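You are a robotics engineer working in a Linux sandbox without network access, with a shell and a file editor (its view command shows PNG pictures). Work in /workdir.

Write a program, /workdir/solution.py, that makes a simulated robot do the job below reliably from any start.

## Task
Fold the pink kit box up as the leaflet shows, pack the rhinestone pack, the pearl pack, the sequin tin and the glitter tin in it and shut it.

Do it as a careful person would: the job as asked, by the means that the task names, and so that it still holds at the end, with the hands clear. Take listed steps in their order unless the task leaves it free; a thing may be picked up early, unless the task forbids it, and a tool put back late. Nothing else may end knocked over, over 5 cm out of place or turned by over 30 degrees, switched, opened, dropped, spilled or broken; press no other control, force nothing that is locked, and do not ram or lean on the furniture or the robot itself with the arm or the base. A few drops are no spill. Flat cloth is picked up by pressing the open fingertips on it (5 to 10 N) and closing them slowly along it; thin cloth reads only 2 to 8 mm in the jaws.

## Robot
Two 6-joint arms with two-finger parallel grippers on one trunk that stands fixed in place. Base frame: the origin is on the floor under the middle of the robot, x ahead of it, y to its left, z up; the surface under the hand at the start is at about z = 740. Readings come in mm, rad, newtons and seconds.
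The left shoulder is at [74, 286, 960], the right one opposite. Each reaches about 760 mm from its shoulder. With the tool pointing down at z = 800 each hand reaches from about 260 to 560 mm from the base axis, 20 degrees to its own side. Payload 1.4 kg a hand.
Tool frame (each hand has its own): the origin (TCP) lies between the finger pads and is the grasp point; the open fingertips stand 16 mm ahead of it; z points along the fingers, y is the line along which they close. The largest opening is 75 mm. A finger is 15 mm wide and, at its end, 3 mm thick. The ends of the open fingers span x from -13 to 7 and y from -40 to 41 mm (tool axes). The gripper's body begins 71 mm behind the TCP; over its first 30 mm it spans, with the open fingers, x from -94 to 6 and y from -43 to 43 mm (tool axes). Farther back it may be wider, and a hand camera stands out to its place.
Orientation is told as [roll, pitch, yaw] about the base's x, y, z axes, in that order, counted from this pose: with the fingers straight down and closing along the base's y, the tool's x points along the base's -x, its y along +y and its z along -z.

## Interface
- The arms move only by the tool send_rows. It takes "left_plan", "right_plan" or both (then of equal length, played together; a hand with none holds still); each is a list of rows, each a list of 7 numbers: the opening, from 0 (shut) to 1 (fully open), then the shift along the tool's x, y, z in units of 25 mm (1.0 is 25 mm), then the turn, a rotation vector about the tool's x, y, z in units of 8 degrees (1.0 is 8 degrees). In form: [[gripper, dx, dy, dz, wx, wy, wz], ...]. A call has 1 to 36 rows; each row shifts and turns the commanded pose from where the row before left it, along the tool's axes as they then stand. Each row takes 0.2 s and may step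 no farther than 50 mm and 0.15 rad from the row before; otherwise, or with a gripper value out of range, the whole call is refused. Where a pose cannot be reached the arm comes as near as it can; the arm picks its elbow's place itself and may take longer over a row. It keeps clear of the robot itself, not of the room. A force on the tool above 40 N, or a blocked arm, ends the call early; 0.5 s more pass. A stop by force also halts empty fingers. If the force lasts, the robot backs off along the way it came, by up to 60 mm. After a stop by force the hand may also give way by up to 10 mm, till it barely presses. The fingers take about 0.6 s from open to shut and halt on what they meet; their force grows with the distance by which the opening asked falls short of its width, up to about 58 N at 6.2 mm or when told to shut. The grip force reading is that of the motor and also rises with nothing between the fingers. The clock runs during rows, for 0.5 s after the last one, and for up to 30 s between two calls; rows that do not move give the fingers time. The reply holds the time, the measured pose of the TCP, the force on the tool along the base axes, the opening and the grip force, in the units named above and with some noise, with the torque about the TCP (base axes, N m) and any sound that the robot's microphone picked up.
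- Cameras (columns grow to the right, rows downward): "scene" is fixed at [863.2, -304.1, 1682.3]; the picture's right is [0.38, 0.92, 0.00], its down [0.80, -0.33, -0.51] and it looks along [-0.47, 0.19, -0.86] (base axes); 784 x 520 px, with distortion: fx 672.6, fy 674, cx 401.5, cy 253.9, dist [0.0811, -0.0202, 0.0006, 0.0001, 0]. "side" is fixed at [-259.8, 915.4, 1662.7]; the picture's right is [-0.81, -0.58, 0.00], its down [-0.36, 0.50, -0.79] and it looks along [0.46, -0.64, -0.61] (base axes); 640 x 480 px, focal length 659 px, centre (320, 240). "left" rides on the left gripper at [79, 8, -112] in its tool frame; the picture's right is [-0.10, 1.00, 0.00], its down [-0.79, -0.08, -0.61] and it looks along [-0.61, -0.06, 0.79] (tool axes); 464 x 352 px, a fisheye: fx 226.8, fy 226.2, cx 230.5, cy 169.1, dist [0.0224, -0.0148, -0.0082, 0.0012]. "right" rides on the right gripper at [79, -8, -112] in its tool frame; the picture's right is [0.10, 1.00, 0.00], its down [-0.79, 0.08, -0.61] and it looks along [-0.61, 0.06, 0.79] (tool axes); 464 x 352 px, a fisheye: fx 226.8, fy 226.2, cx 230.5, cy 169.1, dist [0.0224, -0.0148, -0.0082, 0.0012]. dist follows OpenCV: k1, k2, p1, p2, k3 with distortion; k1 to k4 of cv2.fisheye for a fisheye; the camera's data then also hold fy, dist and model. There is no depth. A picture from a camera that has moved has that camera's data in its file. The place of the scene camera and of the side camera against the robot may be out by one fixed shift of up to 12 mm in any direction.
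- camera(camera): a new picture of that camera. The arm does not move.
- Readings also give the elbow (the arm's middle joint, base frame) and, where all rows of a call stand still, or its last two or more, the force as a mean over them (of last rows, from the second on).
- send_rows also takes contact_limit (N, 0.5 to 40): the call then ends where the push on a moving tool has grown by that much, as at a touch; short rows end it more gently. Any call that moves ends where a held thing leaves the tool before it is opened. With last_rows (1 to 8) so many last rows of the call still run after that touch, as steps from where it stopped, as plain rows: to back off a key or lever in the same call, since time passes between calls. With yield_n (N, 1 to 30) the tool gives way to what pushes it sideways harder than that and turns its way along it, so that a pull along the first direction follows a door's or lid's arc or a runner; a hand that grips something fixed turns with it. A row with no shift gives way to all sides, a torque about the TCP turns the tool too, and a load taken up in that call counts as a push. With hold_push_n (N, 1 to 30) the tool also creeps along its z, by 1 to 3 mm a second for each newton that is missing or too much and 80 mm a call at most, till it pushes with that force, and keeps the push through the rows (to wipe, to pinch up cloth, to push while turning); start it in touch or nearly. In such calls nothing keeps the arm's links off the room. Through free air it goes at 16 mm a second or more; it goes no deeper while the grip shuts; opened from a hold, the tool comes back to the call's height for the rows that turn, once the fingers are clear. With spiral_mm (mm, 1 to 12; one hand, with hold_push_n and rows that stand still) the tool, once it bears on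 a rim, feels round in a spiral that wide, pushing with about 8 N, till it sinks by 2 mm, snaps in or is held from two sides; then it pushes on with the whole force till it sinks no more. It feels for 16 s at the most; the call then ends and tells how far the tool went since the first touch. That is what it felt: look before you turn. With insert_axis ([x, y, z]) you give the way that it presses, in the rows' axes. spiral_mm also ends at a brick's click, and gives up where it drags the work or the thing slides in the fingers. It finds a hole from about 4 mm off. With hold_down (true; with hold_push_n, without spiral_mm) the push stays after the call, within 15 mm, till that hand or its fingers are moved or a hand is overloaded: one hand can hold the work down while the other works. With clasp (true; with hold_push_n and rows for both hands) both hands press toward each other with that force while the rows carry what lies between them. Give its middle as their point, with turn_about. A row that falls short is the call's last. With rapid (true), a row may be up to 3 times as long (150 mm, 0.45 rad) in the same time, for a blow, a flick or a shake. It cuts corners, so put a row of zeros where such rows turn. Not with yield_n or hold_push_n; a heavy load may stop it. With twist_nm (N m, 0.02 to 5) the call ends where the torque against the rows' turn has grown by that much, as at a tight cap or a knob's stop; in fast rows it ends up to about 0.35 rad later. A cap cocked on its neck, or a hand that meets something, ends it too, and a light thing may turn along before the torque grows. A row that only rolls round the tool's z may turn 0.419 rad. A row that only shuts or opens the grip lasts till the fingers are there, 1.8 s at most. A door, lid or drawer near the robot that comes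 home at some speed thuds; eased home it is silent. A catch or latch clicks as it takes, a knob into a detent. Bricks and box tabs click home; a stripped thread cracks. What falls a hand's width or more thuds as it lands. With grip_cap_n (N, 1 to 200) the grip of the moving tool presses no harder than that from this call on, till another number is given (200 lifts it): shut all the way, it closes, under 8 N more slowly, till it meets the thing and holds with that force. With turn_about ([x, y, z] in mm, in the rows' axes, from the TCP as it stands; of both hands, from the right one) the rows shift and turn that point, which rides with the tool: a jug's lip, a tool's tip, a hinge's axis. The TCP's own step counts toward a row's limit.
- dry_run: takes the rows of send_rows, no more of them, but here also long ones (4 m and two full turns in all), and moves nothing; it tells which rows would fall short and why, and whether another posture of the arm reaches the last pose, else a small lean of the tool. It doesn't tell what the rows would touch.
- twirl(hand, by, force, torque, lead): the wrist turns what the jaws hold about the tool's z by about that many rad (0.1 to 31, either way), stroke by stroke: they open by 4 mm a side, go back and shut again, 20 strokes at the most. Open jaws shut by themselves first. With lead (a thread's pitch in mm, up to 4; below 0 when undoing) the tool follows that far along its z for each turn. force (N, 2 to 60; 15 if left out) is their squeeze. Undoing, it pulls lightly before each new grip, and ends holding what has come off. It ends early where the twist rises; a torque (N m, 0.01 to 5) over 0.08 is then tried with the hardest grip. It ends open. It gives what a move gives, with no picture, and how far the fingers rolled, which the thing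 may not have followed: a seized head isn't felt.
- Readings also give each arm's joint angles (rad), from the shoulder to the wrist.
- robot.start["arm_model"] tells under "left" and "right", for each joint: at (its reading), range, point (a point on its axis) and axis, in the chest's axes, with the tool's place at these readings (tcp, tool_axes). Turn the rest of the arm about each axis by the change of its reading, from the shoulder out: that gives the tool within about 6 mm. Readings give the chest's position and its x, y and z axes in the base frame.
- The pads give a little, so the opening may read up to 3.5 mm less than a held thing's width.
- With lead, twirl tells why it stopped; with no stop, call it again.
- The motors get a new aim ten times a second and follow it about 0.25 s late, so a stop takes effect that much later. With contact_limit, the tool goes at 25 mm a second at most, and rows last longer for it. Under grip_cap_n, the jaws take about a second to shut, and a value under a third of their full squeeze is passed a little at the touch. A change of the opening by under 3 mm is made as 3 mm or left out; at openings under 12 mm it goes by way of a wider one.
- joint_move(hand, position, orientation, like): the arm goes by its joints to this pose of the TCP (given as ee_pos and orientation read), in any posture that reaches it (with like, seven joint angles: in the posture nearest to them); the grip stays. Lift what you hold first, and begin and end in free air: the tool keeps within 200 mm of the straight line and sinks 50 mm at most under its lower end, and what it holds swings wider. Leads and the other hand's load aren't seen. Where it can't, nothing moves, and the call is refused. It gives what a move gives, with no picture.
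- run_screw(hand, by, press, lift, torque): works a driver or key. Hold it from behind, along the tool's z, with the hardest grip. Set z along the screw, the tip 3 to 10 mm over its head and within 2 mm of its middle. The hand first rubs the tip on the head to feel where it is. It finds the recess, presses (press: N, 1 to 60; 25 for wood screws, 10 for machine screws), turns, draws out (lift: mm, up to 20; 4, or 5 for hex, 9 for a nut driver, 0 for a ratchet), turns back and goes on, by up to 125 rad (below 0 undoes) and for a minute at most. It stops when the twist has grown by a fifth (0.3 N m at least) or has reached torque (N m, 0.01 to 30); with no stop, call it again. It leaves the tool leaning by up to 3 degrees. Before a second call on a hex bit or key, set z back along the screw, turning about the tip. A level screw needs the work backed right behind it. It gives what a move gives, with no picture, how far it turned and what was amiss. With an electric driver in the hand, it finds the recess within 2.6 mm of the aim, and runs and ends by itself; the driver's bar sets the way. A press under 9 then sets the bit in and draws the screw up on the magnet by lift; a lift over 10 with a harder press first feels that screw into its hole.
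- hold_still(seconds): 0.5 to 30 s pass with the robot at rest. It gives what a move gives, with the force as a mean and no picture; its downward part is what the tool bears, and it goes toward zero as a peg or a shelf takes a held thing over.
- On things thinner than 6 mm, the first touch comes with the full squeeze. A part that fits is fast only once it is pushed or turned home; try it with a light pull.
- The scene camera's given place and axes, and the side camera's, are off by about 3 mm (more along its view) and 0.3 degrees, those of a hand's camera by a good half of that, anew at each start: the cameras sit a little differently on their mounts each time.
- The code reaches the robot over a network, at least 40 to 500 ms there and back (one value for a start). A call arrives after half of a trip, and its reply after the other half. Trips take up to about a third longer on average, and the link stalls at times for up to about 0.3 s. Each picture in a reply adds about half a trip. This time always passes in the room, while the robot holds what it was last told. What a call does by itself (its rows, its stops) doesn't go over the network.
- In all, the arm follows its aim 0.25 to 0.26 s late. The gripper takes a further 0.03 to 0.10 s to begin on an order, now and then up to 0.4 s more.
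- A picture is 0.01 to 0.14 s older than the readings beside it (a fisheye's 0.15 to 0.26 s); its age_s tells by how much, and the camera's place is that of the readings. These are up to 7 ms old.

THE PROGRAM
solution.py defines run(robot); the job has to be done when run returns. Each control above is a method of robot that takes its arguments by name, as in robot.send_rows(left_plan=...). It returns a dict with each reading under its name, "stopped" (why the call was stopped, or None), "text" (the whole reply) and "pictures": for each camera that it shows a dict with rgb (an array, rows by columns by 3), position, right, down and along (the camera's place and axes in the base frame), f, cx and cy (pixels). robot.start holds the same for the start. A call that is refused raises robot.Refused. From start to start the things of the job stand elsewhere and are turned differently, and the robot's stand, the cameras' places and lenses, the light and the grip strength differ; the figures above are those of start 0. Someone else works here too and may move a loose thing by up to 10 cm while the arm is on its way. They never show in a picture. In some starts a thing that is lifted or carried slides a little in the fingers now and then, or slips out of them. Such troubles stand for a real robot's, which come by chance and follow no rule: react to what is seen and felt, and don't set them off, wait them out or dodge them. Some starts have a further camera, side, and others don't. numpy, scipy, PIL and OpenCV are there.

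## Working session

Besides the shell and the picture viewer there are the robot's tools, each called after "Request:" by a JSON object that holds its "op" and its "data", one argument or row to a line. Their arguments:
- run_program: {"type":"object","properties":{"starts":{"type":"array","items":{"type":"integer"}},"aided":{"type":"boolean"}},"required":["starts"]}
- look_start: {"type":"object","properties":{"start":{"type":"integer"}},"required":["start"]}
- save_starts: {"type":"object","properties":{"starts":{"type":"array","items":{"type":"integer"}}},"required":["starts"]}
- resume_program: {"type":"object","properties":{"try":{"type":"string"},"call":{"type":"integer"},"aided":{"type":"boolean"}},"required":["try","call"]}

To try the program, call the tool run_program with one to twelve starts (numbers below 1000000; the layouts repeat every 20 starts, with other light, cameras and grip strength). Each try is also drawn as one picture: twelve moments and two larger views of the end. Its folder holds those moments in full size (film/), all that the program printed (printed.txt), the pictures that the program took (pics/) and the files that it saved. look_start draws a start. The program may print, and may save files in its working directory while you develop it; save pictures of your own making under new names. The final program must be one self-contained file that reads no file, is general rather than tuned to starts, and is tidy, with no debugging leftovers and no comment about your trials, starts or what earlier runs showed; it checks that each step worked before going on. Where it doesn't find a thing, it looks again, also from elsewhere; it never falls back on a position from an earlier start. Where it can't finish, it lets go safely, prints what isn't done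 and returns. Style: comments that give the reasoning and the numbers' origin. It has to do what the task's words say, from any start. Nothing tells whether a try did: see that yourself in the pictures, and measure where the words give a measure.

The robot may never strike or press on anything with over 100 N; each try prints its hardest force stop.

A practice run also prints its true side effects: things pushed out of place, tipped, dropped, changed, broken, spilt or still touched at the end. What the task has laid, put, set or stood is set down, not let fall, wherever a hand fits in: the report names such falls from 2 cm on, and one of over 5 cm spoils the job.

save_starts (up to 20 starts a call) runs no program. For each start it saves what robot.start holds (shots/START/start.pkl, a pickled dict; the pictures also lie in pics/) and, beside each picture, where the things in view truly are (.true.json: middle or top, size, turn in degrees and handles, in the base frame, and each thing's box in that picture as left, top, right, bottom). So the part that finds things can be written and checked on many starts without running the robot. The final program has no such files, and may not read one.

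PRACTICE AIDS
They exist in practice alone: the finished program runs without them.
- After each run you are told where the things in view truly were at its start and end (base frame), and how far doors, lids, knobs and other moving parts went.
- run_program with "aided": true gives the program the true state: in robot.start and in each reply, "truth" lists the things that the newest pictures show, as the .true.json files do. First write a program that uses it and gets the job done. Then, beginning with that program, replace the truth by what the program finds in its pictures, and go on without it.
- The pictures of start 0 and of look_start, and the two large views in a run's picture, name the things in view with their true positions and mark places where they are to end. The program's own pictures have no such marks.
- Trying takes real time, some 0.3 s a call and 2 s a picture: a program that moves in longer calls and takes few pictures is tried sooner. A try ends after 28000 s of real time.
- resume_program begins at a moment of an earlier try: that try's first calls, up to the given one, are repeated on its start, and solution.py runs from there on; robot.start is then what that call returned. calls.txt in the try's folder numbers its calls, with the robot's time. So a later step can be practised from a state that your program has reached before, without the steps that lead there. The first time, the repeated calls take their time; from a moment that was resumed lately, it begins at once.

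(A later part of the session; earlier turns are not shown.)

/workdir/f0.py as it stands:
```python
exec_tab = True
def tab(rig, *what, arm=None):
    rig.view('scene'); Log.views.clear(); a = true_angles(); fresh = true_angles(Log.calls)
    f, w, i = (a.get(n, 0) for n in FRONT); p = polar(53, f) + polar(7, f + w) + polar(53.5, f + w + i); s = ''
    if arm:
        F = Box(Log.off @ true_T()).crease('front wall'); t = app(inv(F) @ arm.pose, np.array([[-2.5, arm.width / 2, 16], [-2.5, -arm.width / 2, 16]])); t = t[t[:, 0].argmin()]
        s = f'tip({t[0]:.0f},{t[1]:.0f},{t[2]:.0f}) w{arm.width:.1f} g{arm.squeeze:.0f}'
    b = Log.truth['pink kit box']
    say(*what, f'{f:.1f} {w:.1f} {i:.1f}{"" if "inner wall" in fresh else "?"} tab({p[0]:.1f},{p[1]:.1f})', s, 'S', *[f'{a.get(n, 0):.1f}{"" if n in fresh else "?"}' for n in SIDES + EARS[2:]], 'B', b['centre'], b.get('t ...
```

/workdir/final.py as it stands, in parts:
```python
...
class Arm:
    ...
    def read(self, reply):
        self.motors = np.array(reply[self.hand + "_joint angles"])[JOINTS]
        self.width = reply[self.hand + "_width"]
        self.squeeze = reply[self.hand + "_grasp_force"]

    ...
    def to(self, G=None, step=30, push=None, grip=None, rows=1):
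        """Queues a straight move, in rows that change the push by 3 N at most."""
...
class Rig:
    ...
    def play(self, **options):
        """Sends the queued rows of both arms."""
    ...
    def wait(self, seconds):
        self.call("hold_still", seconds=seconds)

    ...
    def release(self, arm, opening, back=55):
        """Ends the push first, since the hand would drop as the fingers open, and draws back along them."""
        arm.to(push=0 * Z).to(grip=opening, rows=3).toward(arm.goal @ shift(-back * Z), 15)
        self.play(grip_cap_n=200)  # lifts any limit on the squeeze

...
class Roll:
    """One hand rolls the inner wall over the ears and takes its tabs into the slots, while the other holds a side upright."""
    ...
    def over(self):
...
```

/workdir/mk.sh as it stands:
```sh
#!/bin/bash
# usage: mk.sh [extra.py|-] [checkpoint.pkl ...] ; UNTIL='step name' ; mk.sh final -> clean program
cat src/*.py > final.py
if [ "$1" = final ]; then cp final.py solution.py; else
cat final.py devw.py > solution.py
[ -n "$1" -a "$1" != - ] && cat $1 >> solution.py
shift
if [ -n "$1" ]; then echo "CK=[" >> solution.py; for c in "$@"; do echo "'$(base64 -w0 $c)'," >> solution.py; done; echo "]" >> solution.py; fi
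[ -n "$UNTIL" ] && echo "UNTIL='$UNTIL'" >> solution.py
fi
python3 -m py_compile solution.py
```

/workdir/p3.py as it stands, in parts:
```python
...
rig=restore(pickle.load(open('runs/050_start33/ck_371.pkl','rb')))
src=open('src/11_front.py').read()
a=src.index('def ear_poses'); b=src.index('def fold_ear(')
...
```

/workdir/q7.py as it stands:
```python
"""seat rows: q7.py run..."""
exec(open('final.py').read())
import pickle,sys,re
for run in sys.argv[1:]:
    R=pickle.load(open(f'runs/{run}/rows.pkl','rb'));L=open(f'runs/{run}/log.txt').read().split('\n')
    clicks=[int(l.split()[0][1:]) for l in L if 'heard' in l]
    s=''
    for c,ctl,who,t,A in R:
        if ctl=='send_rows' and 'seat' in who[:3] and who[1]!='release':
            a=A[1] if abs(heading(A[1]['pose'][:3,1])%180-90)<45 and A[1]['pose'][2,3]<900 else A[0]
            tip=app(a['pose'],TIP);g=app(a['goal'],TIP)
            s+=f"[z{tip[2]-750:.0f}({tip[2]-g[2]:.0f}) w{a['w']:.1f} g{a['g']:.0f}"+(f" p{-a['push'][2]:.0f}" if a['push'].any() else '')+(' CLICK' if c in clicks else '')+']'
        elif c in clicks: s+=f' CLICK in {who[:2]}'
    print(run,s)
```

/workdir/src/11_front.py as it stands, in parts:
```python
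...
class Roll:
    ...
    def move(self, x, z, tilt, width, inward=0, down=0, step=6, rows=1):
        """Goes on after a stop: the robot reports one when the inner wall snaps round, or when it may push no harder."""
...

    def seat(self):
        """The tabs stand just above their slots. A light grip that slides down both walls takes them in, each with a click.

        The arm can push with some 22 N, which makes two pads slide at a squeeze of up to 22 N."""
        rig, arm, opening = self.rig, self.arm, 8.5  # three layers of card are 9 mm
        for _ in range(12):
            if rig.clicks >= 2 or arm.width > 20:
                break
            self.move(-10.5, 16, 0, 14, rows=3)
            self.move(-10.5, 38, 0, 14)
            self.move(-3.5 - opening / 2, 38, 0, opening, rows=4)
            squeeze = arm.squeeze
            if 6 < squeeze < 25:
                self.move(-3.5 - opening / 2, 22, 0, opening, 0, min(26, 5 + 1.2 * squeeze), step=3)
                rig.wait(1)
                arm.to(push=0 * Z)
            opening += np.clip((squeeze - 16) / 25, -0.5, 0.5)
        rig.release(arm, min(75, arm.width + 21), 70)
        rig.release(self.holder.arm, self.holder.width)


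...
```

```bash
cd /workdir && cat src/07_rig.py && cat devw.py
```

```text
# ---------------------------------------------------------------- moving and looking

# One way to do a step: the arm, its poses and joint angles in turn, its opening, the numbers that were
# chosen, and the way in which the other hand holds the box meanwhile. A lower score is better.
Way = collections.namedtuple("Way", "score arm poses q width choice holder", defaults=[None])
# The hull round a hand that the robot keeps off its trunk, as dry_run tells it: place in tool axes, radius.
GUARD = np.array([[x, y, -59, 35] for x in (-84, -44, -4) for y in (-49, 0, 49)]
                 + [[84, 0, -122, 39], [62, 0, -62, 18], [0, 47, 8, 21], [0, -47, 8, 21]])
AIM = unit([-0.3, 0, 0.95])  # in tool axes, the middle of what a hand's camera sees beyond the fingers


def best(ways, what):
    if not ways:
        raise Failed(f"no arm can {what}")
    return min(ways, key=lambda way: way.score)


def trunk_room(middles, radii):
    """How far these balls stay from the bar that carries the arms."""
    return (np.linalg.norm(np.maximum(np.abs(middles) - [146, 400, 849], 0), axis=-1) - radii).min(-1)


class Rig:
    """Moves the arms and takes the pictures. It keeps what is known of the box, the board and the things."""

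    def __init__(self, robot):
        self.robot = robot
        self.arms = self.left, self.right = Arm(robot.start, "left"), Arm(robot.start, "right")
        self.eyes = {name: None for name in ("scene", "side") if name in robot.start["pictures"]}  # their true poses
        self.box = self.board = None
        self.things = kit()
        self.clicks = 0
        self.holder = None  # the arm that last took hold of the box
        self.caution = 3  # mm that are added to the guard; more after each move that it has cut short
        self.slips = collections.Counter()  # how often each way of pinching a flap has gained nothing

    def other(self, arm):
        return self.right if arm is self.left else self.left

    def call(self, control, **arguments):
        reply = getattr(self.robot, control)(**arguments)
        for arm in self.arms if control != "camera" else []:
            arm.read(reply)
        self.clicks += str(reply.get("heard")).count("click")
        return reply

    def play(self, **options):
        """Sends the queued rows of both arms."""
        while arms := [arm for arm in self.arms if arm.queue]:
            count = min(36, max(len(arm.queue) for arm in arms))
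            try:
                reply = self.call("send_rows", **{arm.hand + "_plan": arm.rows(count) for arm in arms}, **options)
                trouble = reply["stopped"] or next((reply[key] for key in reply if "out of reach" in key), None)
            except self.robot.Refused as refusal:
                trouble = str(refusal)
            if trouble:
                self.caution += 5 * ("robot's body" in trouble)
                self.resync()
                raise (Slipped if "left the tool" in trouble else Stopped)(trouble)

    def resync(self):
        """Rows are relative, and after a stop their starting point is unknown. A move by joints sets it anew."""
        for arm in self.arms:
            arm.rebase()
        for arm in self.arms:
            with contextlib.suppress(self.robot.Refused):
                self.call("joint_move", hand=arm.hand, position=arm.command[:3, 3].tolist(), like=np.insert(arm.motors, 2, 0).tolist(),
                          orientation=Rotation.from_matrix(arm.command[:3, :3] @ DOWN).as_euler("xyz").tolist())

    def wait(self, seconds):
        self.call("hold_still", seconds=seconds)

    def room(self, arm, q, balls, push=0):
        """How far the arm stays from the robot's trunk and shoulder, the leaflet and the table."""
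        middles, radii = balls
        # The robot checks the command, and to push, the command lies beyond the hand.
        guard = trunk_room(app(arm.nominal(q + arm.give(q, -push * Z)), GUARD[:, :3]), GUARD[:, 3] + self.caution)
        x, y, z = np.moveaxis(middles, -1, 0)
        u, v, height = np.moveaxis(app(inv(self.board), middles), -1, 0)
        shoulder = (np.hypot(x - 70, y - arm.side * 295) - radii - 55)[..., 8:]
        # The leaflet stands beyond the board's far edge, up to 14 degrees askew, and leans away from it.
        foot = BOARD[0] + 15
        for at in (app(inv(self.board), thing.T[:3, 3]) for thing in self.things if thing.T is not None):
            if at[0] + 45 > BOARD[0] + 15:  # where a thing lies, it must stand farther back
                foot = np.maximum(foot, at[0] + 45 - 0.25 * abs(v - at[1]))
        leaflet = np.maximum((foot - u) * 0.9 + (height + 10) * 0.42, abs(v + 80) - 280) - radii
        table = (z - LEVEL - 1.5 - radii)[..., radii > 9]
        return np.min([guard, trunk_room(middles[..., 7:, :], radii[7:]), shoulder.min(-1), leaflet.min(-1), table.min(-1)], 0)

    def card_room(self, box, middles, radii, but=()):
        """How far these balls stay from the box and from the things."""
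        things = [thing for thing in self.things if thing.T is not None and thing.name not in but]
        return np.min([box.room(middles, radii, but)] + [thing.room(box, middles, radii) for thing in things], 0)

    def mutual(self, arm, q, width, other_q, other_width):
        """How far the arms stay from each other, in truth and as the robot reckons: it keeps the wrists 20 mm apart."""
        other, n = self.other(arm), len(ARM_BALLS) + 4
        (a, r), (b, s) = arm.balls(q, width, nominal=True), other.balls(other_q, other_width, nominal=True)
        return np.minimum(apart(*arm.balls(q, width), *other.balls(other_q, other_width)),
                          apart(a[..., :n, :], r[:n], b[..., :n, :], s[:n]) - 20)

    def ways(self, arm, G, cost, width, boxes, choices, but=(), push=0, near=slice(None)):
        """Those of the candidates G, each a series of poses, that are in reach and clear: the best first.

        The poses picked by near are checked against the boxes, but for the panels that are to be touched."""
        q, spare = arm.ik(G)
        k = np.flatnonzero(spare.min(1) > 0.08)
        if not len(k):
            return []
        q, spare = q[k], spare[k].min(1)
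        middles, radii = arm.balls(q, width)
        room = self.room(arm, q, (middles, radii), push).min(1)
        card = np.min([self.card_room(box, middles[:, near], radii, but) for box in boxes], (0, 2))
        score = (cost[k] + 60 * short(spare, 0.3) + 0.5 * short(room, 20) + 10 * short(room, 6)
                 + 2 * short(card, 8) + 20 * short(card, 1))
        return [Way(score[i], arm, G[k[i]], q[i], width, [c[k[i]] for c in choices])
                for i in np.argsort(score) if room[i] > 0 and card[i] > -1]

    def pairs(self, workers, holders):
        """The best of the workers' ways, each with the best holder's way that keeps clear of it."""
        pairs, holders = [], holders[:400]
        q, scores = np.array([holder.q[-1] for holder in holders]), np.array([holder.score for holder in holders])
        for way in workers[:14] if holders else []:
            if any(pair.score < way.score + scores[0] for pair in pairs):
                break
            clear = np.min([self.mutual(holders[0].arm, q, holders[0].width, at, way.width) for at in way.q[::-2]], 0)
            total = way.score + scores + 0.4 * short(clear, 30) + 10 * short(clear, 10)
            if clear[total.argmin()] > 0:
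                pairs.append(way._replace(score=total.min(), holder=holders[total.argmin()]))
        return pairs

    def travel(self, arm, G, grip=None, floor=830):
        """Up, over and down to G by the lowest way that is clear. The fingertips end 12 mm below the hand's balls."""
        other, width, start = self.other(arm), max(arm.grip, grip or 0), arm.goal

        def lowest(q):
            middles, radii = arm.balls(q, 75)
            return (middles[:, 2] - radii).min()

        def clearance(path):
            """Where the way begins or ends close to something, it only has to lead away from that."""
            q = np.array(path)
            balls, places = arm.balls(q, width), arm.fk(q)[:, :3, 3]
            clear = np.min([self.room(arm, q, balls), self.card_room(self.box, *balls) - 12,
                            self.mutual(arm, q, width, other.q, other.width)], 0)
            excused = [short(clear[end] + 0.1 * np.linalg.norm(places - places[end], axis=1), 15) for end in (0, -1)]
            return (clear + np.maximum(*excused)).min()

        def above(T, height, pull):
            """Far out, the arm gets higher only by drawing in."""
            return shift(short(lowest(arm.ik(T)[0]), height) * (Z + pull * unit((arm.foot - T[:3, 3]) * [1, 1, 0]))) @ T

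        found = []
        for rise, aside, pull in sorted(itertools.product((0, 35, 80, 140, 210), (0, 0.15, 0.32, 0.5), (0, 0.7)),
                                        key=lambda c: c[0] + 350 * c[1] + 30 * c[2]):
            with contextlib.suppress(Failed):
                high = above(G, floor + rise, pull)
                up, down = arm.line(start, above(start, floor + rise, pull), 25), arm.line(high, G, 20)
                middle = (up[-1] + arm.ik(high)[0]) / 2
                middle[0] += arm.sign[0] * arm.side * aside
                while lowest(middle) < floor + rise and middle[1] > arm.limits[1, 0] + 0.1:
                    middle[1] -= 0.04
                over = arm.swing(up[-1], middle) + arm.swing(middle, arm.ik(high)[0])
                clear = clearance([arm.q_goal] + up + over + down)
                found.append((clear - 0.01 * rise, up, over, down))
                if clear > 12:
                    break
        clear, up, over, down = max(found, key=lambda way: way[0], default=(-1, [], [], []))
        if clear < 0:
            raise Failed(f"no clear way for the {arm.hand} arm to {G[:3, 3].round()}")
        arm.add(up, 0 * Z).add(over, grip=grip).add(down).touch = TIP
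        self.play()

    def park(self, *arms):
        """High up on its own side, where it neither hides the box nor is in the other arm's way."""
        for arm in arms:
            G = pose(lean(180 + arm.side * 10, arm.side * 10, 10), [300, arm.side * 400 + 30, 930])
            if gap(arm.goal, G)[0] > 25:
                self.travel(arm, G)

    def grip(self, way):
        """Comes in along the fingers and shuts them on a wall."""
        self.travel(way.arm, way.poses[0], way.width)
        self.holder = way.arm.to(way.poses[1], 12).to(grip=0, rows=4)
        self.play()

    def release(self, arm, opening, back=55):
        """Ends the push first, since the hand would drop as the fingers open, and draws back along them."""
        arm.to(push=0 * Z).to(grip=opening, rows=3).toward(arm.goal @ shift(-back * Z), 15)
        self.play(grip_cap_n=200)  # lifts any limit on the squeeze

    def let_go(self):
        """Takes both hands off whatever they may touch; the holder last, since the box may cling to the other one."""
        for arm in self.arms:
            arm.cancel()
        for arm in sorted(self.arms, key=lambda arm: arm is self.holder):
            if arm.push.any() or self.box and self.card_room(self.box, *arm.balls(arm.q, arm.width)) < 30:
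                with contextlib.suppress(Failed):
                    self.release(arm, min(75, arm.width + 18), 95)

    @contextlib.contextmanager
    def recovering(self):
        try:
            yield
        except Failed as trouble:
            print("letting go:", trouble)
            self.let_go()

    def prepare(self, camera, picture):
        view = View(picture, [np.concatenate(parts) for parts in zip(*(arm.balls(arm.q, arm.width) for arm in self.arms))])
        if camera not in self.eyes:
            arm = self.left if camera == "left" else self.right
            view.T = view.given = arm.pose @ inv(arm.nominal(arm.motors)) @ view.T
            view.doubt = (1.5, 0.004)
        elif self.eyes[camera] is not None:
            view.T = view.given = self.eyes[camera]
            view.doubt = (0.4, 0.0006)
        return view

    def view(self, camera):
        if camera not in self.eyes:
            self.wait(0.5)  # a hand's picture is older than the readings
        return self.prepare(camera, self.call("camera", camera=camera)["pictures"][camera])

    def fixed_views(self):
        return [self.view(camera) for camera in self.eyes]

    def peer(self, point, offset):
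        """A picture of this point by whichever hand's camera gets nearest to that offset from it."""
        ways = []
        for arm in self.arms:
            azimuth = heading(point - arm.foot)
            turn, toward, by, back = grid(np.arange(-120, 121, 20), [-60, 0, 60], [0, 15, 30], [0, 50, 100])
            R, eye = lean(azimuth + 180 + turn, azimuth + toward, by), point + offset - np.outer(back, np.r_[polar(1, azimuth), 0])
            off_aim = np.degrees(np.arccos(np.clip((R @ AIM * unit(point - eye)).sum(1), -1, 1)))
            G = pose(R, eye - R @ arm.mount[:3, 3])
            cost = 0.5 * off_aim + 0.15 * back + 0.02 * abs(turn) + 0.02 * np.linalg.norm(G[:, :3, 3] - arm.goal[:3, 3], axis=1)
            ways += self.ways(arm, np.stack([G @ shift(30 * Z), G], 1), cost, 75, [self.box], [])[:1]
        way = best(ways, "look there")
        self.park(self.other(way.arm))
        self.travel(way.arm, way.poses[-1], 75)
        return self.view(way.arm.hand)

    def look(self, views=(), *doubts, only=NAMES):
        """Finds the box anew. Each doubt is a list of ways in which some of its creases may now stand."""
        views = list(views) + self.fixed_views()
        named = {name for choices in doubts for name in choices[0]}
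        sure = [name for name in only if not any(name in carried(n) for n in named)]
        box, share = fit_box(self.box, views, [], 10, (14, 8, 4, 2), sure)
        for enough, reach, turn in ((0.55, 130, 30), (0.3, 400, 90)):
            if share < enough:  # it may have been moved
                for view in views:
                    view.T = view.given
                elsewhere, more = fit_box(search_box(views, self.box, reach, turn), views, [], 10, (14, 8, 4, 2), sure)
                box, share = fit_box(elsewhere if more > share + 0.1 else box, views, [], 4, (4, 2), sure)
        if share < 0.3:
            raise Failed("the box is not seen")
        for choices in doubts:
            box = best_choice(box, views, choices)
        fitted, _ = fit_box(box, views, [name for name in only if name in named or box.angles[name] > 3], 4, (5, 3, 2), only)
        self.box = Box(fitted.T, box.angles | {name: max(0.0, fitted.angles[name]) for name in named})
        return views


def tries(count, complaint):
    yield from range(count)
    raise Failed(complaint)




# ================================================================ development wrapper
import sys, pickle, base64, traceback, time, copy
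class Log:
    calls = 0; clock = 0.0; truth = {}; looks = []; n = 0; off = np.eye(4); rows = []; marks = 0; keys = {'clock', 'stopped', 'text', 'pictures', 'truth', 'chest position', 'chest axes'}
_print = print
def say(*x):
    with open('log.txt', 'a') as f: _print(f"[{Log.calls} {Log.clock:.0f}s]", *x, file=f)
    if str(x[0]).startswith(('GAVE', 'CRASH', 'ALL')): _print(f"[{Log.calls} {Log.clock:.0f}s]", *x)
if __name__ != '__main__': print = say
def sh(n): return ''.join(w[0] for w in n.split()) if n != 'lid' else 'lid'
_call = Rig.call
def _logged(self, control, **k):
    Log.calls += 1
    try: r = _call(self, control, **k)
    except self.robot.Refused as e:
        say('REFUSED', control, str(e)[:160]); raise
    Log.clock = r.get('clock', Log.clock)
    for t in r.get('truth') or []: Log.truth[t['name']] = dict(t, call=Log.calls)
    if r.get('stopped'): say('STOP', str(r['stopped'])[:170], '@', '<'.join(f.name for f in traceback.extract_stack()[-3:-7:-1]))
    if control == 'send_rows' and not r.get('stopped') and max(np.linalg.norm(a.lag()) * (not a.queue) for a in self.arms) > 20:
        say('LAG', *[a.lag().round() for a in self.arms], '<'.join(f.name for f in traceback.extract_stack()[-3:-6:-1]), r['text'][:200] if 'reach' in r['text'] else '')
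    for key in r:
        if key not in Log.keys and any(w in key.lower() for w in ('sound', 'hear', 'click')): say(key, str(r[key])[:100])
    if control != 'camera': Log.rows.append((Log.calls, control, [f.name for f in traceback.extract_stack()[-2:-7:-1]], r['clock'],
                     [dict(pose=a.pose, goal=a.goal, w=a.width, g=a.squeeze, push=a.sent[1], f=r[a.hand + '_force'], motors=a.motors, way=a.way) for a in self.arms]))
    return r
Rig.call = _logged
def true_angles(since=0):
    return {n: Log.truth['pink kit box ' + n]['now'] for n in NAMES if 'now' in Log.truth.get('pink kit box ' + n, {}) and Log.truth['pink kit box ' + n]['call'] >= since}
def true_T():
    t = Log.truth.get('pink kit box'); return None if t is None else pose(rot(Z, t['yaw']), t['centre'][:2] + [LEVEL])
def pack_view(v): return dict({k: x for k, x in v.__dict__.items() if k not in ('rgb', 'smooth', 'pinkness')}, jpg=cv2.imencode('.jpg', v.rgb[..., ::-1], [1, 96, cv2.IMWRITE_JPEG_SAMPLING_FACTOR, cv2.IMWRITE_JPEG_SAMPLING_FACTOR_444])[1])
def keep(**d):
    with open('looks.pkl', 'ab') as f: pickle.dump(dict(d, call=Log.calls, truth=dict(Log.truth), off=Log.off), f)
_view = Rig.view; Log.views = []
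def view_(self, c):
    v = _view(self, c); v.name = c; v.call = Log.calls; Log.views.append(v); return v
Rig.view = view_
_look = Rig.look
def look_(self, views=(), *doubts, **k):
    before = self.box; c0 = min([Log.calls] + [v.call for v in views]); n = len(Log.views)
    try: return _look(self, views, *doubts, **k)
    finally:
        named = list(dict.fromkeys(x for ch in doubts for x in ch[0])); ta = true_angles(c0); T = true_T(); Log.n += 1
        keep(kind='look', n=Log.n, views=[pack_view(v) for v in list(views) + Log.views[n:]], before=(before.T, before.angles), after=(self.box.T, self.box.angles), doubts=doubts, k=k)
        Log.views.clear(); who = traceback.extract_stack()[-2].name
        if who != 'calibrate':
            s = f'L{Log.n} {who[:7]} ({self.box.T[0,3]:.0f},{self.box.T[1,3]:.0f},{heading(self.box.T[:3,0]):.0f})'
            if T is not None:
                D = inv(Log.off @ T) @ self.box.T; s += f' e({D[0,3]:.0f},{D[1,3]:.0f},{heading(D[:3,0]):.0f})'
                if Log.truth['pink kit box'].get('tilt', 0) > 1: s += f" TILT{Log.truth['pink kit box']['tilt']}"
            s += ''.join(f' {sh(x)}={self.box.angles[x]:.0f}/{ta.get(x, -1):.0f}' for x in named)
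            s += ''.join(f' ({sh(x)} {self.box.angles[x]:.0f}/{a:.0f})' for x, a in ta.items() if x not in named and abs(a - self.box.angles[x]) > 7)
            say(s)
Rig.look = look_
_find = Thing.find
def find_(self, views, board, box):
    ok = _find(self, views, board, box); t = Log.truth.get(self.name); who = traceback.extract_stack()[-2].name
    keep(kind='find', name=self.name, views=[pack_view(v) for v in views], board=board, before=(box.T, box.angles), T=self.T, ok=ok)
    if who not in ('find_blank', 'bring') or not ok:
        say('find', self.name[:5], who[:6], 'NO' if not ok else f'{self.T[:3,3].round()}' + ('' if not t else f" e{(self.T[:3,3]-app(Log.off,t['centre'])).round()} {(heading(self.T[:3,0])-t['yaw']+90)%180-90:.0f}"))
    return ok
Thing.find = find_
_shoot = shoot
def shoot(rig, arm):
    n = len(arm.shots); was = arm.pose; _shoot(rig, arm); v = Log.views[-1]
    keep(kind='shot', views=[pack_view(v)], before=(rig.box.T, rig.box.angles), ok=len(arm.shots) > n)
    Log.cal = getattr(Log, 'cal', '') + (' %.0f' % gap(was, arm.shots[-1][2])[0] if len(arm.shots) > n else ' x')
_fold = Pinch.fold
def fold_(p, *a):
    a0 = p.angle; c = Log.calls; _fold(p, *a)
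    g = [round(r[4][p.arm.side < 0]['g']) for r in Log.rows if r[0] > c]
    say(f' pinch {sh(p.name)} {p.arm.hand[0]} y{p.y:.0f} f{p.flip} r{p.roll} t{p.top}: {a0:.0f}>{p.angle:.0f} g', ','.join(map(str, g[:-1])))
Pinch.fold = fold_
_drag, _bring = drag, bring
def drag(rig, T): say('drag to (%d,%d,%d)' % (*T[:2, 3], heading(T[:3, 0]))); _drag(rig, T)
def bring(rig, plan, *a, **k):
    w = _bring(rig, plan, *a, **k); f = traceback.extract_stack()[-2].name
    if f != 'raise_flap': say(f' plan {f}: {w.arm.hand[0]} {w.score:.0f}', *[c if isinstance(c, str) else round(c) for c in w.choice], *(w.holder.choice if w.holder else ''))
    return w
def state(rig):
    return dict(arms=[a.__dict__ for a in rig.arms], things=[t.__dict__ for t in rig.things], box=(rig.box.T, rig.box.angles), board=rig.board, eyes=rig.eyes,
                more={k: v for k, v in rig.__dict__.items() if k not in ('robot', 'arms', 'left', 'right', 'things', 'box', 'board', 'eyes', 'holder', 'slips')}, off=Log.off, calls=Log.calls, n=Log.n)
def mark(rig, name):
    with contextlib.suppress(Exception): pickle.dump(dict(state(rig), name=name), open(f'ck_{Log.calls}.pkl', 'wb'))
    say('MARK', name, 'true:', ' '.join(f'{sh(n)}{a:.0f}' for n, a in true_angles().items() if a > 2))
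def restore(robot, c):
    rig = Rig.__new__(Rig); rig.robot = robot; rig.arms = rig.left, rig.right = Arm.__new__(Arm), Arm.__new__(Arm); rig.things = kit(); rig.clicks = 0; rig.holder = None; rig.caution = 3; rig.slips = collections.Counter()
    for o, d in zip(list(rig.arms) + rig.things, c['arms'] + c['things']): o.__dict__.update(d)
    rig.box = Box(*c['box']); rig.board = c['board']; rig.eyes = c['eyes']; rig.__dict__.update(c['more']); Log.off = c['off']; Log.calls = c['calls']; Log.n = c['n']
    return rig
CK = None; UNTIL = None; EXTRA = None
def run(robot):
    c = CK and min((pickle.loads(base64.b64decode(x)) for x in CK), key=lambda c: sum(np.abs(d['motors'] - np.array(robot.start[d['hand'] + '_joint angles'])[JOINTS]).sum() for d in c['arms'])); rig = restore(robot, c) if c else Rig(robot)
    for t in robot.start.get('truth') or []: Log.truth[t['name']] = dict(t, call=0)
    names = [w for w, _ in STEPS]
    try:
        if EXTRA: return EXTRA(rig)
        for what, step in STEPS[names.index(c['name']) if c else 0:]:
            if what != names[0]: mark(rig, what)
            if what == UNTIL: break
            step(rig)
            if what == names[0]:
                if true_T() is not None: Log.off = shift(rig.box.T[:3, 3] - true_T()[:3, 3])
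                say('cal', Log.cal, 'off', Log.off[:2, 3].round(), list(rig.eyes))
        else: say('ALL DONE')
    except Failed as trouble:
        say('GAVE UP', trouble); rig.let_go()
    except Exception:
        say('CRASH ' + ' '.join(f'{f.name}:{f.lineno}' for f in traceback.extract_tb(sys.exc_info()[2])) + ' ' + traceback.format_exc().split(chr(10))[-2])
    finally:
        pickle.dump(Log.rows, open('rows.pkl', 'wb'))
    with contextlib.suppress(Exception): rig.park(*rig.arms)
    with contextlib.suppress(Exception): rig.fixed_views(); mark(rig, 'end')
```

```bash
cd /workdir && cp -r src src_072 && python3 - <<'E'
from ed import sub
old=open('src/11_front.py').read()
a=old.index('    def seat(self):'); b=old.index('        rig.release(arm, min(75, arm.width + 21), 70)')
new='''    def seat(self):
        """The tabs stand just above their slots. A light grip that slides down both walls takes them in, each with a click.

        The arm can push with some 22 N, which makes two pads slide at a squeeze of up to 22 N."""
        rig, arm, opening = self.rig, self.arm, 7.6  # three layers of card are 9.2 mm, and the jaws squeeze with 9.4 N a mm
        for _ in range(12):
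            if rig.clicks >= 2 or arm.width > 20:
                break
            arm.to(grip=14)  # each opening is asked in one row, since the jaws make small steps as 3 mm
            self.move(-10.5, 38, 0, 14)
            self.move(-3.5 - opening / 2, 38, 0, opening)
            squeeze = arm.squeeze
            if squeeze < 26:
                self.move(-3.5 - opening / 2, 22, 0, opening, 0, min(26, 5 + 1.2 * squeeze), step=3)
                rig.wait(1)
                arm.to(push=0 * Z)
            opening += np.clip((squeeze - 16) / 14, -0.7, 0.7)
'''
open('src/11_front.py','w').write(old[:a]+new+old[b:])
E
cat f4.py | tail -12; ./mk.sh f4.py runs/066_start71/ck_436.pkl
```

```text
    say(*what, f'{f:.1f} {w:.1f} {i:.1f}{"" if "inner wall" in fresh else "?"} tab({p[0]:.1f},{p[1]:.1f})', s, 'S', *[f'{a.get(n, 0):.1f}{"" if n in fresh else "?"}' for n in SIDES + EARS[2:]], 'B', b['centre'], b.get('tilt', ''))
def EXTRA(rig):
    roll = Roll(rig, 'right side'); roll.over(); arm = roll.arm
    _rel = rig.release; rig.release = lambda *a: None
    roll.seat(); tab(rig, 'seated', arm=arm); rig.release = _rel
    roll.move(-10.5, 22, 0, 14, rows=3); tab(rig, 'open', arm=arm)
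    roll.move(-13.5, 72, 0, 20); tab(rig, 'up', arm=arm)
    for force, secs in ((10, 1), (20, 1), (20, 20)):
        roll.move(-4.5, 66, 0, 0, rows=4); roll.move(-4.5, 55, 0, 0, 0, 3, step=3); roll.move(-4.5, 54, 0, 0, 0, force); rig.wait(secs); tab(rig, 'pressed', force, secs, arm=arm)
        arm.to(push=0 * Z); roll.move(-4.5, 70, 0, 0); rig.wait(3); tab(rig, 'free', arm=arm)
    rig.wait(30); tab(rig, 'later')
    rig.release(roll.holder.arm, 28); rig.wait(30); tab(rig, 'later')
```

Request:
{"op": "resume_program", "data": {
  "try": "066_start71",
  "call": 436,
  "aided": true
}}

```text
start 71: the program ran to its end; ended at 1255 s after 54 calls; force stops 0; side effects: none; picture: runs/073_start71/film.png
truly, at the start (base frame, mm): pink kit box middle [324.0, 164.0, 750.0], turned 0.0 degrees; rhinestone pack middle [209.0, -123.0, 758.0], turned 90.0 degrees; pink kit box inside top [324.0, 165.0, 752.0], turned 0.0 degrees; pearl pack middle [244.0, -227.0, 758.0], turned 128.0 degrees; sequin tin middle [465.0, -60.0, 758.0], turned 7.0 degrees; glitter tin middle [196.0, -34.0, 758.0], turned -149.0 degrees; teal project board middle [324.0, 165.0, 744.0], turned -90.0 degrees; pink kit box front wall middle [323.0, 50.0, 750.0], turned to -0.0 degrees (shut 90.0, open 0.0); pink kit box left side middle [216.0, 164.0, 750.0], turned to -0.0 degrees (shut 90.0, open 0.0); pink kit box wall top middle [323.0, 20.0, 750.0], turned to -0.0 degrees (shut 90.0, open 0.0); pink kit box right side middle [432.0, 163.0, 750.0], turned to -0.0 degrees (shut 90.0, open 0.0); pink kit box left front ear middle [215.0, 52.0, 750.0], turned to -0.0 degrees (shut 90.0, open 0.0); pink kit box back wall middle [325.0, 277.0, 750.0], turned to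 -0.0 degrees (shut 90.0, open 0.0); pink kit box right front ear middle [431.0, 50.0, 750.0], turned to -0.0 degrees (shut 90.0, open 0.0); pink kit box inner wall middle [323.0, -9.0, 750.0], turned to -0.0 degrees (shut 90.0, open 0.0); pink kit box left back ear middle [217.0, 277.0, 750.0], turned to 0.0 degrees (shut 90.0, open 0.0)
truly, at the end (base frame, mm): pink kit box middle [377.0, 180.0, 751.0], turned 0.0 degrees; rhinestone pack middle [209.0, -123.0, 758.0], turned 90.0 degrees; pink kit box inside top [377.0, 182.0, 752.0], turned 0.0 degrees; pearl pack middle [244.0, -227.0, 758.0], turned 128.0 degrees; sequin tin middle [466.0, -60.0, 758.0], turned 7.0 degrees; glitter tin middle [450.0, -173.0, 758.0], turned 141.0 degrees; pink kit box wall top middle [378.0, 96.0, 804.0], turned to 80.1 degrees (shut 90.0, open 0.0); pink kit box right back ear middle [430.0, 260.0, 778.0], turned to 97.2 degrees (shut 90.0, open 0.0); pink kit box inner wall middle [378.0, 100.0, 779.0], turned to 99.0 degrees (shut 90.0, open 0.0); pink kit box front wall middle [378.0, 93.0, 777.0], turned to 89.5 degrees (shut 90.0, open 0.0); pink kit box left front ear middle [325.0, 96.0, 778.0], turned to 89.6 degrees (shut 90.0, open 0.0); pink kit box right front ear middle [430.0, 97.0, 778.0], turned to 89.6 degrees (shut 90.0, open 0.0); pink kit box right side middle [459.0, 180.0, 777.0], turned to 88.7 degrees (shut 90.0, open 0.0); pink kit box back wall middle [376.0, 293.0, 751.0], turned to -0.1 degrees (shut 90.0, open 0.0); teal project board middle [324.0, 165.0, 744.0], turned -90.0 degrees; pink kit box left side middle [295.0, 179.0, 777.0], turned to 88.7 degrees (shut 90.0, open 0.0)
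truly, parts that move: pink kit box front wall turns from 90 (shut) to 0 (open) degrees: -0 at the start, -0 to 90.7 on the way, 89.5 at the end; pink kit box left side turns from 90 (shut) to 0 (open) degrees: -0 at the start, -0 to 89.7 on the way, 88.7 at the end; pink kit box wall top turns from 90 (shut) to 0 (open) degrees: -0 at the start, -0 to 91.3 on the way, 80.1 at the end; pink kit box right side turns from 90 (shut) to 0 (open) degrees: -0 at the start, -0 to 89.1 on the way, 88.7 at the end; pink kit box left front ear turns from 90 (shut) to 0 (open) degrees: -0 at the start, -0 to 97.9 on the way, 89.6 at the end; pink kit box back wall turns from 90 (shut) to 0 (open) degrees: -0 at the start, -0.1 to 0.1 on the way, -0.1 at the end; pink kit box right front ear turns from 90 (shut) to 0 (open) degrees: -0 at the start, -0 to 94.8 on the way, 89.6 at the end; pink kit box inner wall turns from 90 (shut) to 0 (open) degrees: -0 at the start, -0 to 109.6 on the way, 99 at the end
```

```bash
cd /workdir; cat runs/073_start71/log.txt | cut -c1-260; python3 q7.py 073_start71
```

```text
[436 0s]  plan __init__: r 16 -1 20 right side
[447 1100s] STOP stopped in row 4 (right hand): the held thing left the tool; the commanded pose is now the measured one @ move<over<EXTRA<run
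[455 1115s] heard click, click
[457 1117s] seated 89.6 80.6 99.8 tab(-6.5,0.7) tip(-7,5,26) w9.4 g17 S 88.7 88.6 89.6 89.7 B [374.0, 180.0, 750.0] 0
[459 1121s] open 89.6 80.2 98.9 tab(-7.7,0.8) tip(-10,10,26) w12.2 g0 S 88.7 88.6 89.6 89.7 B [374.0, 180.0, 751.0] 0
[461 1124s] up 89.5 80.2 98.9 tab(-7.7,0.8) tip(-11,9,72) w18.4 g0 S 88.7 88.8 89.6 89.6 B [374.0, 180.0, 751.0] 0
[466 1132s] pressed 10 1 89.6 80.2 98.9 tab(-7.7,0.8) tip(2,7,51) w0.0 g42 S 88.7 88.7 89.6 89.8 B [374.0, 180.0, 750.0] 0
[469 1138s] free 89.6 80.2 98.9 tab(-7.7,0.8) tip(-4,11,70) w0.0 g42 S 88.7 88.6 89.6 89.8 B [374.0, 180.0, 751.0] 0
[472 1144s] LAG [-4.  1. -6.] [-29. -35. -59.] move<EXTRA<run 
[474 1146s] pressed 20 1 89.6 80.2 98.9 tab(-7.7,0.8) tip(31,-18,-3) w0.0 g42 S 88.7 88.6 89.6 89.8 B [374.0, 180.0, 750.0] 0
[477 1154s] free 89.5 80.1 99.0 tab(-7.7,0.8) tip(-3,11,70) w0.0 g42 S 88.7 89.0 89.6 89.6 B [374.0, 180.0, 751.0] 0
[482 1180s] pressed 20 20 89.5 80.1 99.0 tab(-7.7,0.8) tip(1,6,49) w0.0 g42 S 88.7 88.7 89.6 89.6 B [374.0, 180.0, 750.0] 0
[485 1188s] free 89.5 80.1 99.0 tab(-7.7,0.8) tip(-4,12,70) w0.0 g42 S 88.7 88.7 89.6 89.6 B [374.0, 180.0, 751.0] 0
[487 1219s] later 89.5 80.1 99.0 tab(-7.7,0.8)  S 88.7 88.7 89.6 89.6 B [374.0, 180.0, 750.0] 0
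[490 1254s] later 89.5 80.1 99.0 tab(-7.7,0.8)  S 88.7 88.7 89.6 89.6 B [377.0, 180.0, 751.0] 0
073_start71 [z40(-1) w14.5 g0][z40(-1) w9.2 g16][z30(5) w9.7 g19 p22 CLICK]
```

```bash
cd /workdir && cp f0.py f5.py && cat >> f5.py <<'E'

def EXTRA(rig):
    roll = Roll(rig, 'right side'); roll.over(); arm = roll.arm
    _rel = rig.release; rig.release = lambda *a: None
    roll.seat(); tab(rig, 'seated', arm=arm); rig.release = _rel
    for opening in (7.4, 6.6, 5):
        arm.to(grip=14); roll.move(-10.5, 38, 0, 14); roll.move(-3.5 - opening / 2, 38, 0, opening)
        roll.move(-3.5 - opening / 2, 22, 0, opening, 0, 24, step=3); rig.wait(2); tab(rig, 'pushing', opening, arm=arm)
        arm.to(push=0 * Z).to(grip=14); rig.play(); rig.wait(2); tab(rig, 'open', arm=arm)
    roll.move(-13.5, 72, 0, 20); tab(rig, 'up', arm=arm)
    for force, x in ((8, -8), (14, -10), (14, -12)):
        roll.move(x, 66, 0, 0, rows=4); roll.move(x, 55, 0, 0, 0, 3, step=3); roll.move(x, 54, 0, 0, 0, force); rig.wait(3); tab(rig, 'pressed', force, x, arm=arm)
        arm.to(push=0 * Z); roll.move(x, 70, 0, 0); rig.wait(3); tab(rig, 'free', arm=arm)
    rig.release(roll.holder.arm, 28); rig.wait(30); tab(rig, 'later')
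E
./mk.sh f5.py runs/066_start71/ck_436.pkl
```

```text
(no output)
```

Request:
{"op": "resume_program", "data": {
  "try": "066_start71",
  "call": 436,
  "aided": true
}}

```text
start 71: the program ran to its end; ended at 1335 s after 125 calls; force stops 0; side effects: none; picture: runs/074_start71/film.png
truly, at the start (base frame, mm): pink kit box middle [324.0, 164.0, 750.0], turned 0.0 degrees; rhinestone pack middle [209.0, -123.0, 758.0], turned 90.0 degrees; pink kit box inside top [324.0, 165.0, 752.0], turned 0.0 degrees; pearl pack middle [244.0, -227.0, 758.0], turned 128.0 degrees; sequin tin middle [465.0, -60.0, 758.0], turned 7.0 degrees; glitter tin middle [196.0, -34.0, 758.0], turned -149.0 degrees; teal project board middle [324.0, 165.0, 744.0], turned -90.0 degrees; pink kit box front wall middle [323.0, 50.0, 750.0], turned to -0.0 degrees (shut 90.0, open 0.0); pink kit box left side middle [216.0, 164.0, 750.0], turned to -0.0 degrees (shut 90.0, open 0.0); pink kit box wall top middle [323.0, 20.0, 750.0], turned to -0.0 degrees (shut 90.0, open 0.0); pink kit box right side middle [432.0, 163.0, 750.0], turned to -0.0 degrees (shut 90.0, open 0.0); pink kit box left front ear middle [215.0, 52.0, 750.0], turned to -0.0 degrees (shut 90.0, open 0.0); pink kit box back wall middle [325.0, 277.0, 750.0], turned to -0.0 degrees (shut 90.0, open 0.0); pink kit box right front ear middle [431.0, 50.0, 750.0], turned to -0.0 degrees (shut 90.0, open 0.0); pink kit box inner wall middle [323.0, -9.0, 750.0], turned to -0.0 degrees (shut 90.0, open 0.0); pink kit box left back ear middle [217.0, 277.0, 750.0], turned to 0.0 degrees (shut 90.0, open 0.0)
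truly, at the end (base frame, mm): pink kit box middle [374.0, 181.0, 750.0], turned 1.0 degrees; rhinestone pack middle [209.0, -123.0, 758.0], turned 90.0 degrees; pink kit box inside top [374.0, 183.0, 752.0], turned 1.0 degrees; pearl pack middle [244.0, -227.0, 758.0], turned 128.0 degrees; sequin tin middle [466.0, -60.0, 758.0], turned 7.0 degrees; glitter tin middle [450.0, -173.0, 758.0], turned 141.0 degrees; pink kit box wall top middle [375.0, 98.0, 804.0], turned to 80.5 degrees (shut 90.0, open 0.0); pink kit box inner wall middle [375.0, 102.0, 778.0], turned to 98.6 degrees (shut 90.0, open 0.0); pink kit box front wall middle [375.0, 95.0, 777.0], turned to 89.6 degrees (shut 90.0, open 0.0); pink kit box right back ear middle [427.0, 262.0, 778.0], turned to 97.1 degrees (shut 90.0, open 0.0); pink kit box left front ear middle [322.0, 98.0, 778.0], turned to 89.6 degrees (shut 90.0, open 0.0); pink kit box right front ear middle [428.0, 99.0, 778.0], turned to 89.9 degrees (shut 90.0, open 0.0); pink kit box right side middle [457.0, 182.0, 777.0], turned to 88.6 degrees (shut 90.0, open 0.0); teal project board middle [324.0, 165.0, 744.0], turned -90.0 degrees; pink kit box back wall middle [373.0, 295.0, 750.0], turned to 0.0 degrees (shut 90.0, open 0.0); pink kit box left side middle [292.0, 181.0, 777.0], turned to 88.7 degrees (shut 90.0, open 0.0)
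truly, parts that move: pink kit box front wall turns from 90 (shut) to 0 (open) degrees: -0 at the start, -0 to 90.7 on the way, 89.6 at the end; pink kit box left side turns from 90 (shut) to 0 (open) degrees: -0 at the start, -0 to 89.3 on the way, 88.7 at the end; pink kit box wall top turns from 90 (shut) to 0 (open) degrees: -0 at the start, -0 to 91.1 on the way, 80.5 at the end; pink kit box right side turns from 90 (shut) to 0 (open) degrees: -0 at the start, -0 to 91.6 on the way, 88.6 at the end; pink kit box left front ear turns from 90 (shut) to 0 (open) degrees: -0 at the start, -0 to 97.9 on the way, 89.6 at the end; pink kit box back wall turns from 90 (shut) to 0 (open) degrees: -0 at the start, -0.4 to 1.1 on the way, 0 at the end; pink kit box right front ear turns from 90 (shut) to 0 (open) degrees: -0 at the start, -0 to 94.9 on the way, 89.9 at the end; pink kit box inner wall turns from 90 (shut) to 0 (open) degrees: -0 at the start, -0 to 111.3 on the way, 98.6 at the end
```

```bash
cd /workdir; cat runs/074_start71/log.txt | cut -c1-260; python3 q7.py 074_start71
```

```text
[436 0s]  plan __init__: r 16 -1 20 right side
[447 1099s] STOP stopped in row 4 (right hand): the held thing left the tool; the commanded pose is now the measured one @ move<over<EXTRA<run
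[461 1127s] STOP stopped in row 6 (right hand): the held thing left the tool; the commanded pose is now the measured one @ move<seat<EXTRA<run
[471 1142s] STOP stopped in row 1 (right hand): the held thing left the tool; the commanded pose is now the measured one @ move<seat<EXTRA<run
[475 1149s] STOP stopped in row 6 (right hand): the held thing left the tool; the commanded pose is now the measured one @ move<seat<EXTRA<run
[483 1163s] STOP stopped in row 1 (right hand): the held thing left the tool; the commanded pose is now the measured one @ move<seat<EXTRA<run
[486 1168s] STOP stopped in row 3 (right hand): the held thing left the tool; the commanded pose is now the measured one @ hold<move<seat<EXTRA
[487 1169s] STOP stopped (right hand): the held thing left the tool; the commanded pose is now the measured one @ play<hold<move<seat
[489 1172s] STOP stopped in row 5 (right hand): the held thing left the tool; the commanded pose is now the measured one @ move<seat<EXTRA<run
[508 1202s] seated 89.7 78.4 101.9 tab(-6.6,0.9) tip(-9,9,31) w8.7 g50 S 88.7 88.6 89.6 89.6 B [374.0, 181.0, 750.0] 0
[513 1211s] pushing 7.4 89.7 77.0 103.3 tab(-6.5,1.1) tip(-6,7,31) w8.8 g33 S 88.6 88.6 89.6 89.6 B [374.0, 181.0, 750.0] 0
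[516 1217s] open 89.7 76.4 102.7 tab(-7.6,1.2) tip(-9,10,29) w13.9 g1 S 88.6 88.5 89.6 89.7 B [375.0, 181.0, 750.0] 0
[521 1227s] pushing 6.6 89.7 76.2 104.1 tab(-6.5,1.2) tip(-6,6,25) w8.8 g26 S 88.6 88.5 89.6 89.6 B [374.0, 181.0, 750.0] 0
[524 1233s] open 89.7 75.9 103.1 tab(-7.7,1.3) tip(-9,10,26) w13.9 g0 S 88.6 88.5 89.6 89.7 B [374.0, 181.0, 750.0] 0
[529 1242s] pushing 5 89.7 76.3 104.0 tab(-6.5,1.2) tip(-6,5,27) w8.8 g38 S 88.6 88.5 89.6 89.6 B [374.0, 181.0, 750.0] 0
[532 1248s] open 89.7 76.7 102.3 tab(-7.7,1.2) tip(-9,8,24) w13.8 g1 S 88.6 88.5 89.6 89.8 B [374.0, 181.0, 750.0] 0
[534 1251s] up 89.6 76.7 102.3 tab(-7.7,1.2) tip(-12,11,72) w19.7 g0 S 88.6 88.5 89.6 89.7 B [374.0, 181.0, 751.0] 0
[539 1260s] pressed 8 -8 89.6 80.2 98.9 tab(-7.7,0.8) tip(-3,6,53) w0.0 g42 S 88.7 88.6 89.6 90.0 B [374.0, 181.0, 750.0] 0
[542 1267s] free 89.6 80.2 98.9 tab(-7.7,0.8) tip(-7,10,71) w0.0 g42 S 88.7 88.6 89.6 89.9 B [374.0, 181.0, 751.0] 0
[545 1272s] heard click, click
[547 1276s] pressed 14 -10 89.7 80.5 98.7 tab(-7.6,0.7) tip(-6,5,52) w0.0 g42 S 88.7 88.6 89.8 90.1 B [374.0, 181.0, 750.0] 0
[550 1283s] free 89.6 80.5 98.7 tab(-7.6,0.7) tip(-10,11,73) w0.0 g43 S 88.7 88.6 89.6 89.9 B [374.0, 181.0, 751.0] 0
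[555 1292s] pressed 14 -12 89.6 80.5 98.6 tab(-7.7,0.7) tip(-7,6,53) w0.0 g42 S 88.7 88.6 89.7 90.0 B [374.0, 181.0, 750.0] 0
[558 1299s] free 89.6 80.5 98.6 tab(-7.7,0.7) tip(-10,11,71) w0.0 g42 S 88.7 88.6 89.6 89.9 B [374.0, 182.0, 751.0] 0
[561 1334s] later 89.6 80.5 98.6 tab(-7.7,0.7)  S 88.7 88.6 89.6 89.9 B [374.0, 181.0, 750.0] 0
074_start71 [z34(-7) w14.8 g1][z36(-5) w8.7 g29][z37(-4) w14.1 g2][z37(-4) w8.7 g25][z28(3) w8.8 g25 p22][z39(-2) w14.3 g2][z39(-2) w12.6 g3][z35(10) w10.4 g12 p9][z41(0) w13.8 g2][z41(-1) w8.7 g28][z41(-0) w14.1 g2][z41(0) w8.3 g55][z42(1) w12.9 g4][z42(1) w9.9 g11][z3(-22) w12.6 g14 p18][z33(-8) w13.6 g2][z34(-7) w8.3 g55][z33(-8) w12.8 g4][z33(-9) w9.4 g10][z27(2) w14.5 g0 p22][z36(-5) w14.5 g0][z39(-2) w10.4 g0][z16(-9) w10.7 g1 p5][z39(-2) w13.8 g0][z39(-2) w9.5 g2][z32(7) w8.7 g50 p8][z38(-3) w13.8 g0][z40(-1) w8.7 g55][z39(-2) w13.6 g0][z40(-1) w9.7 g2][z32(7) w8.7 g50 p7] CLICK in ['play', 'move']
```

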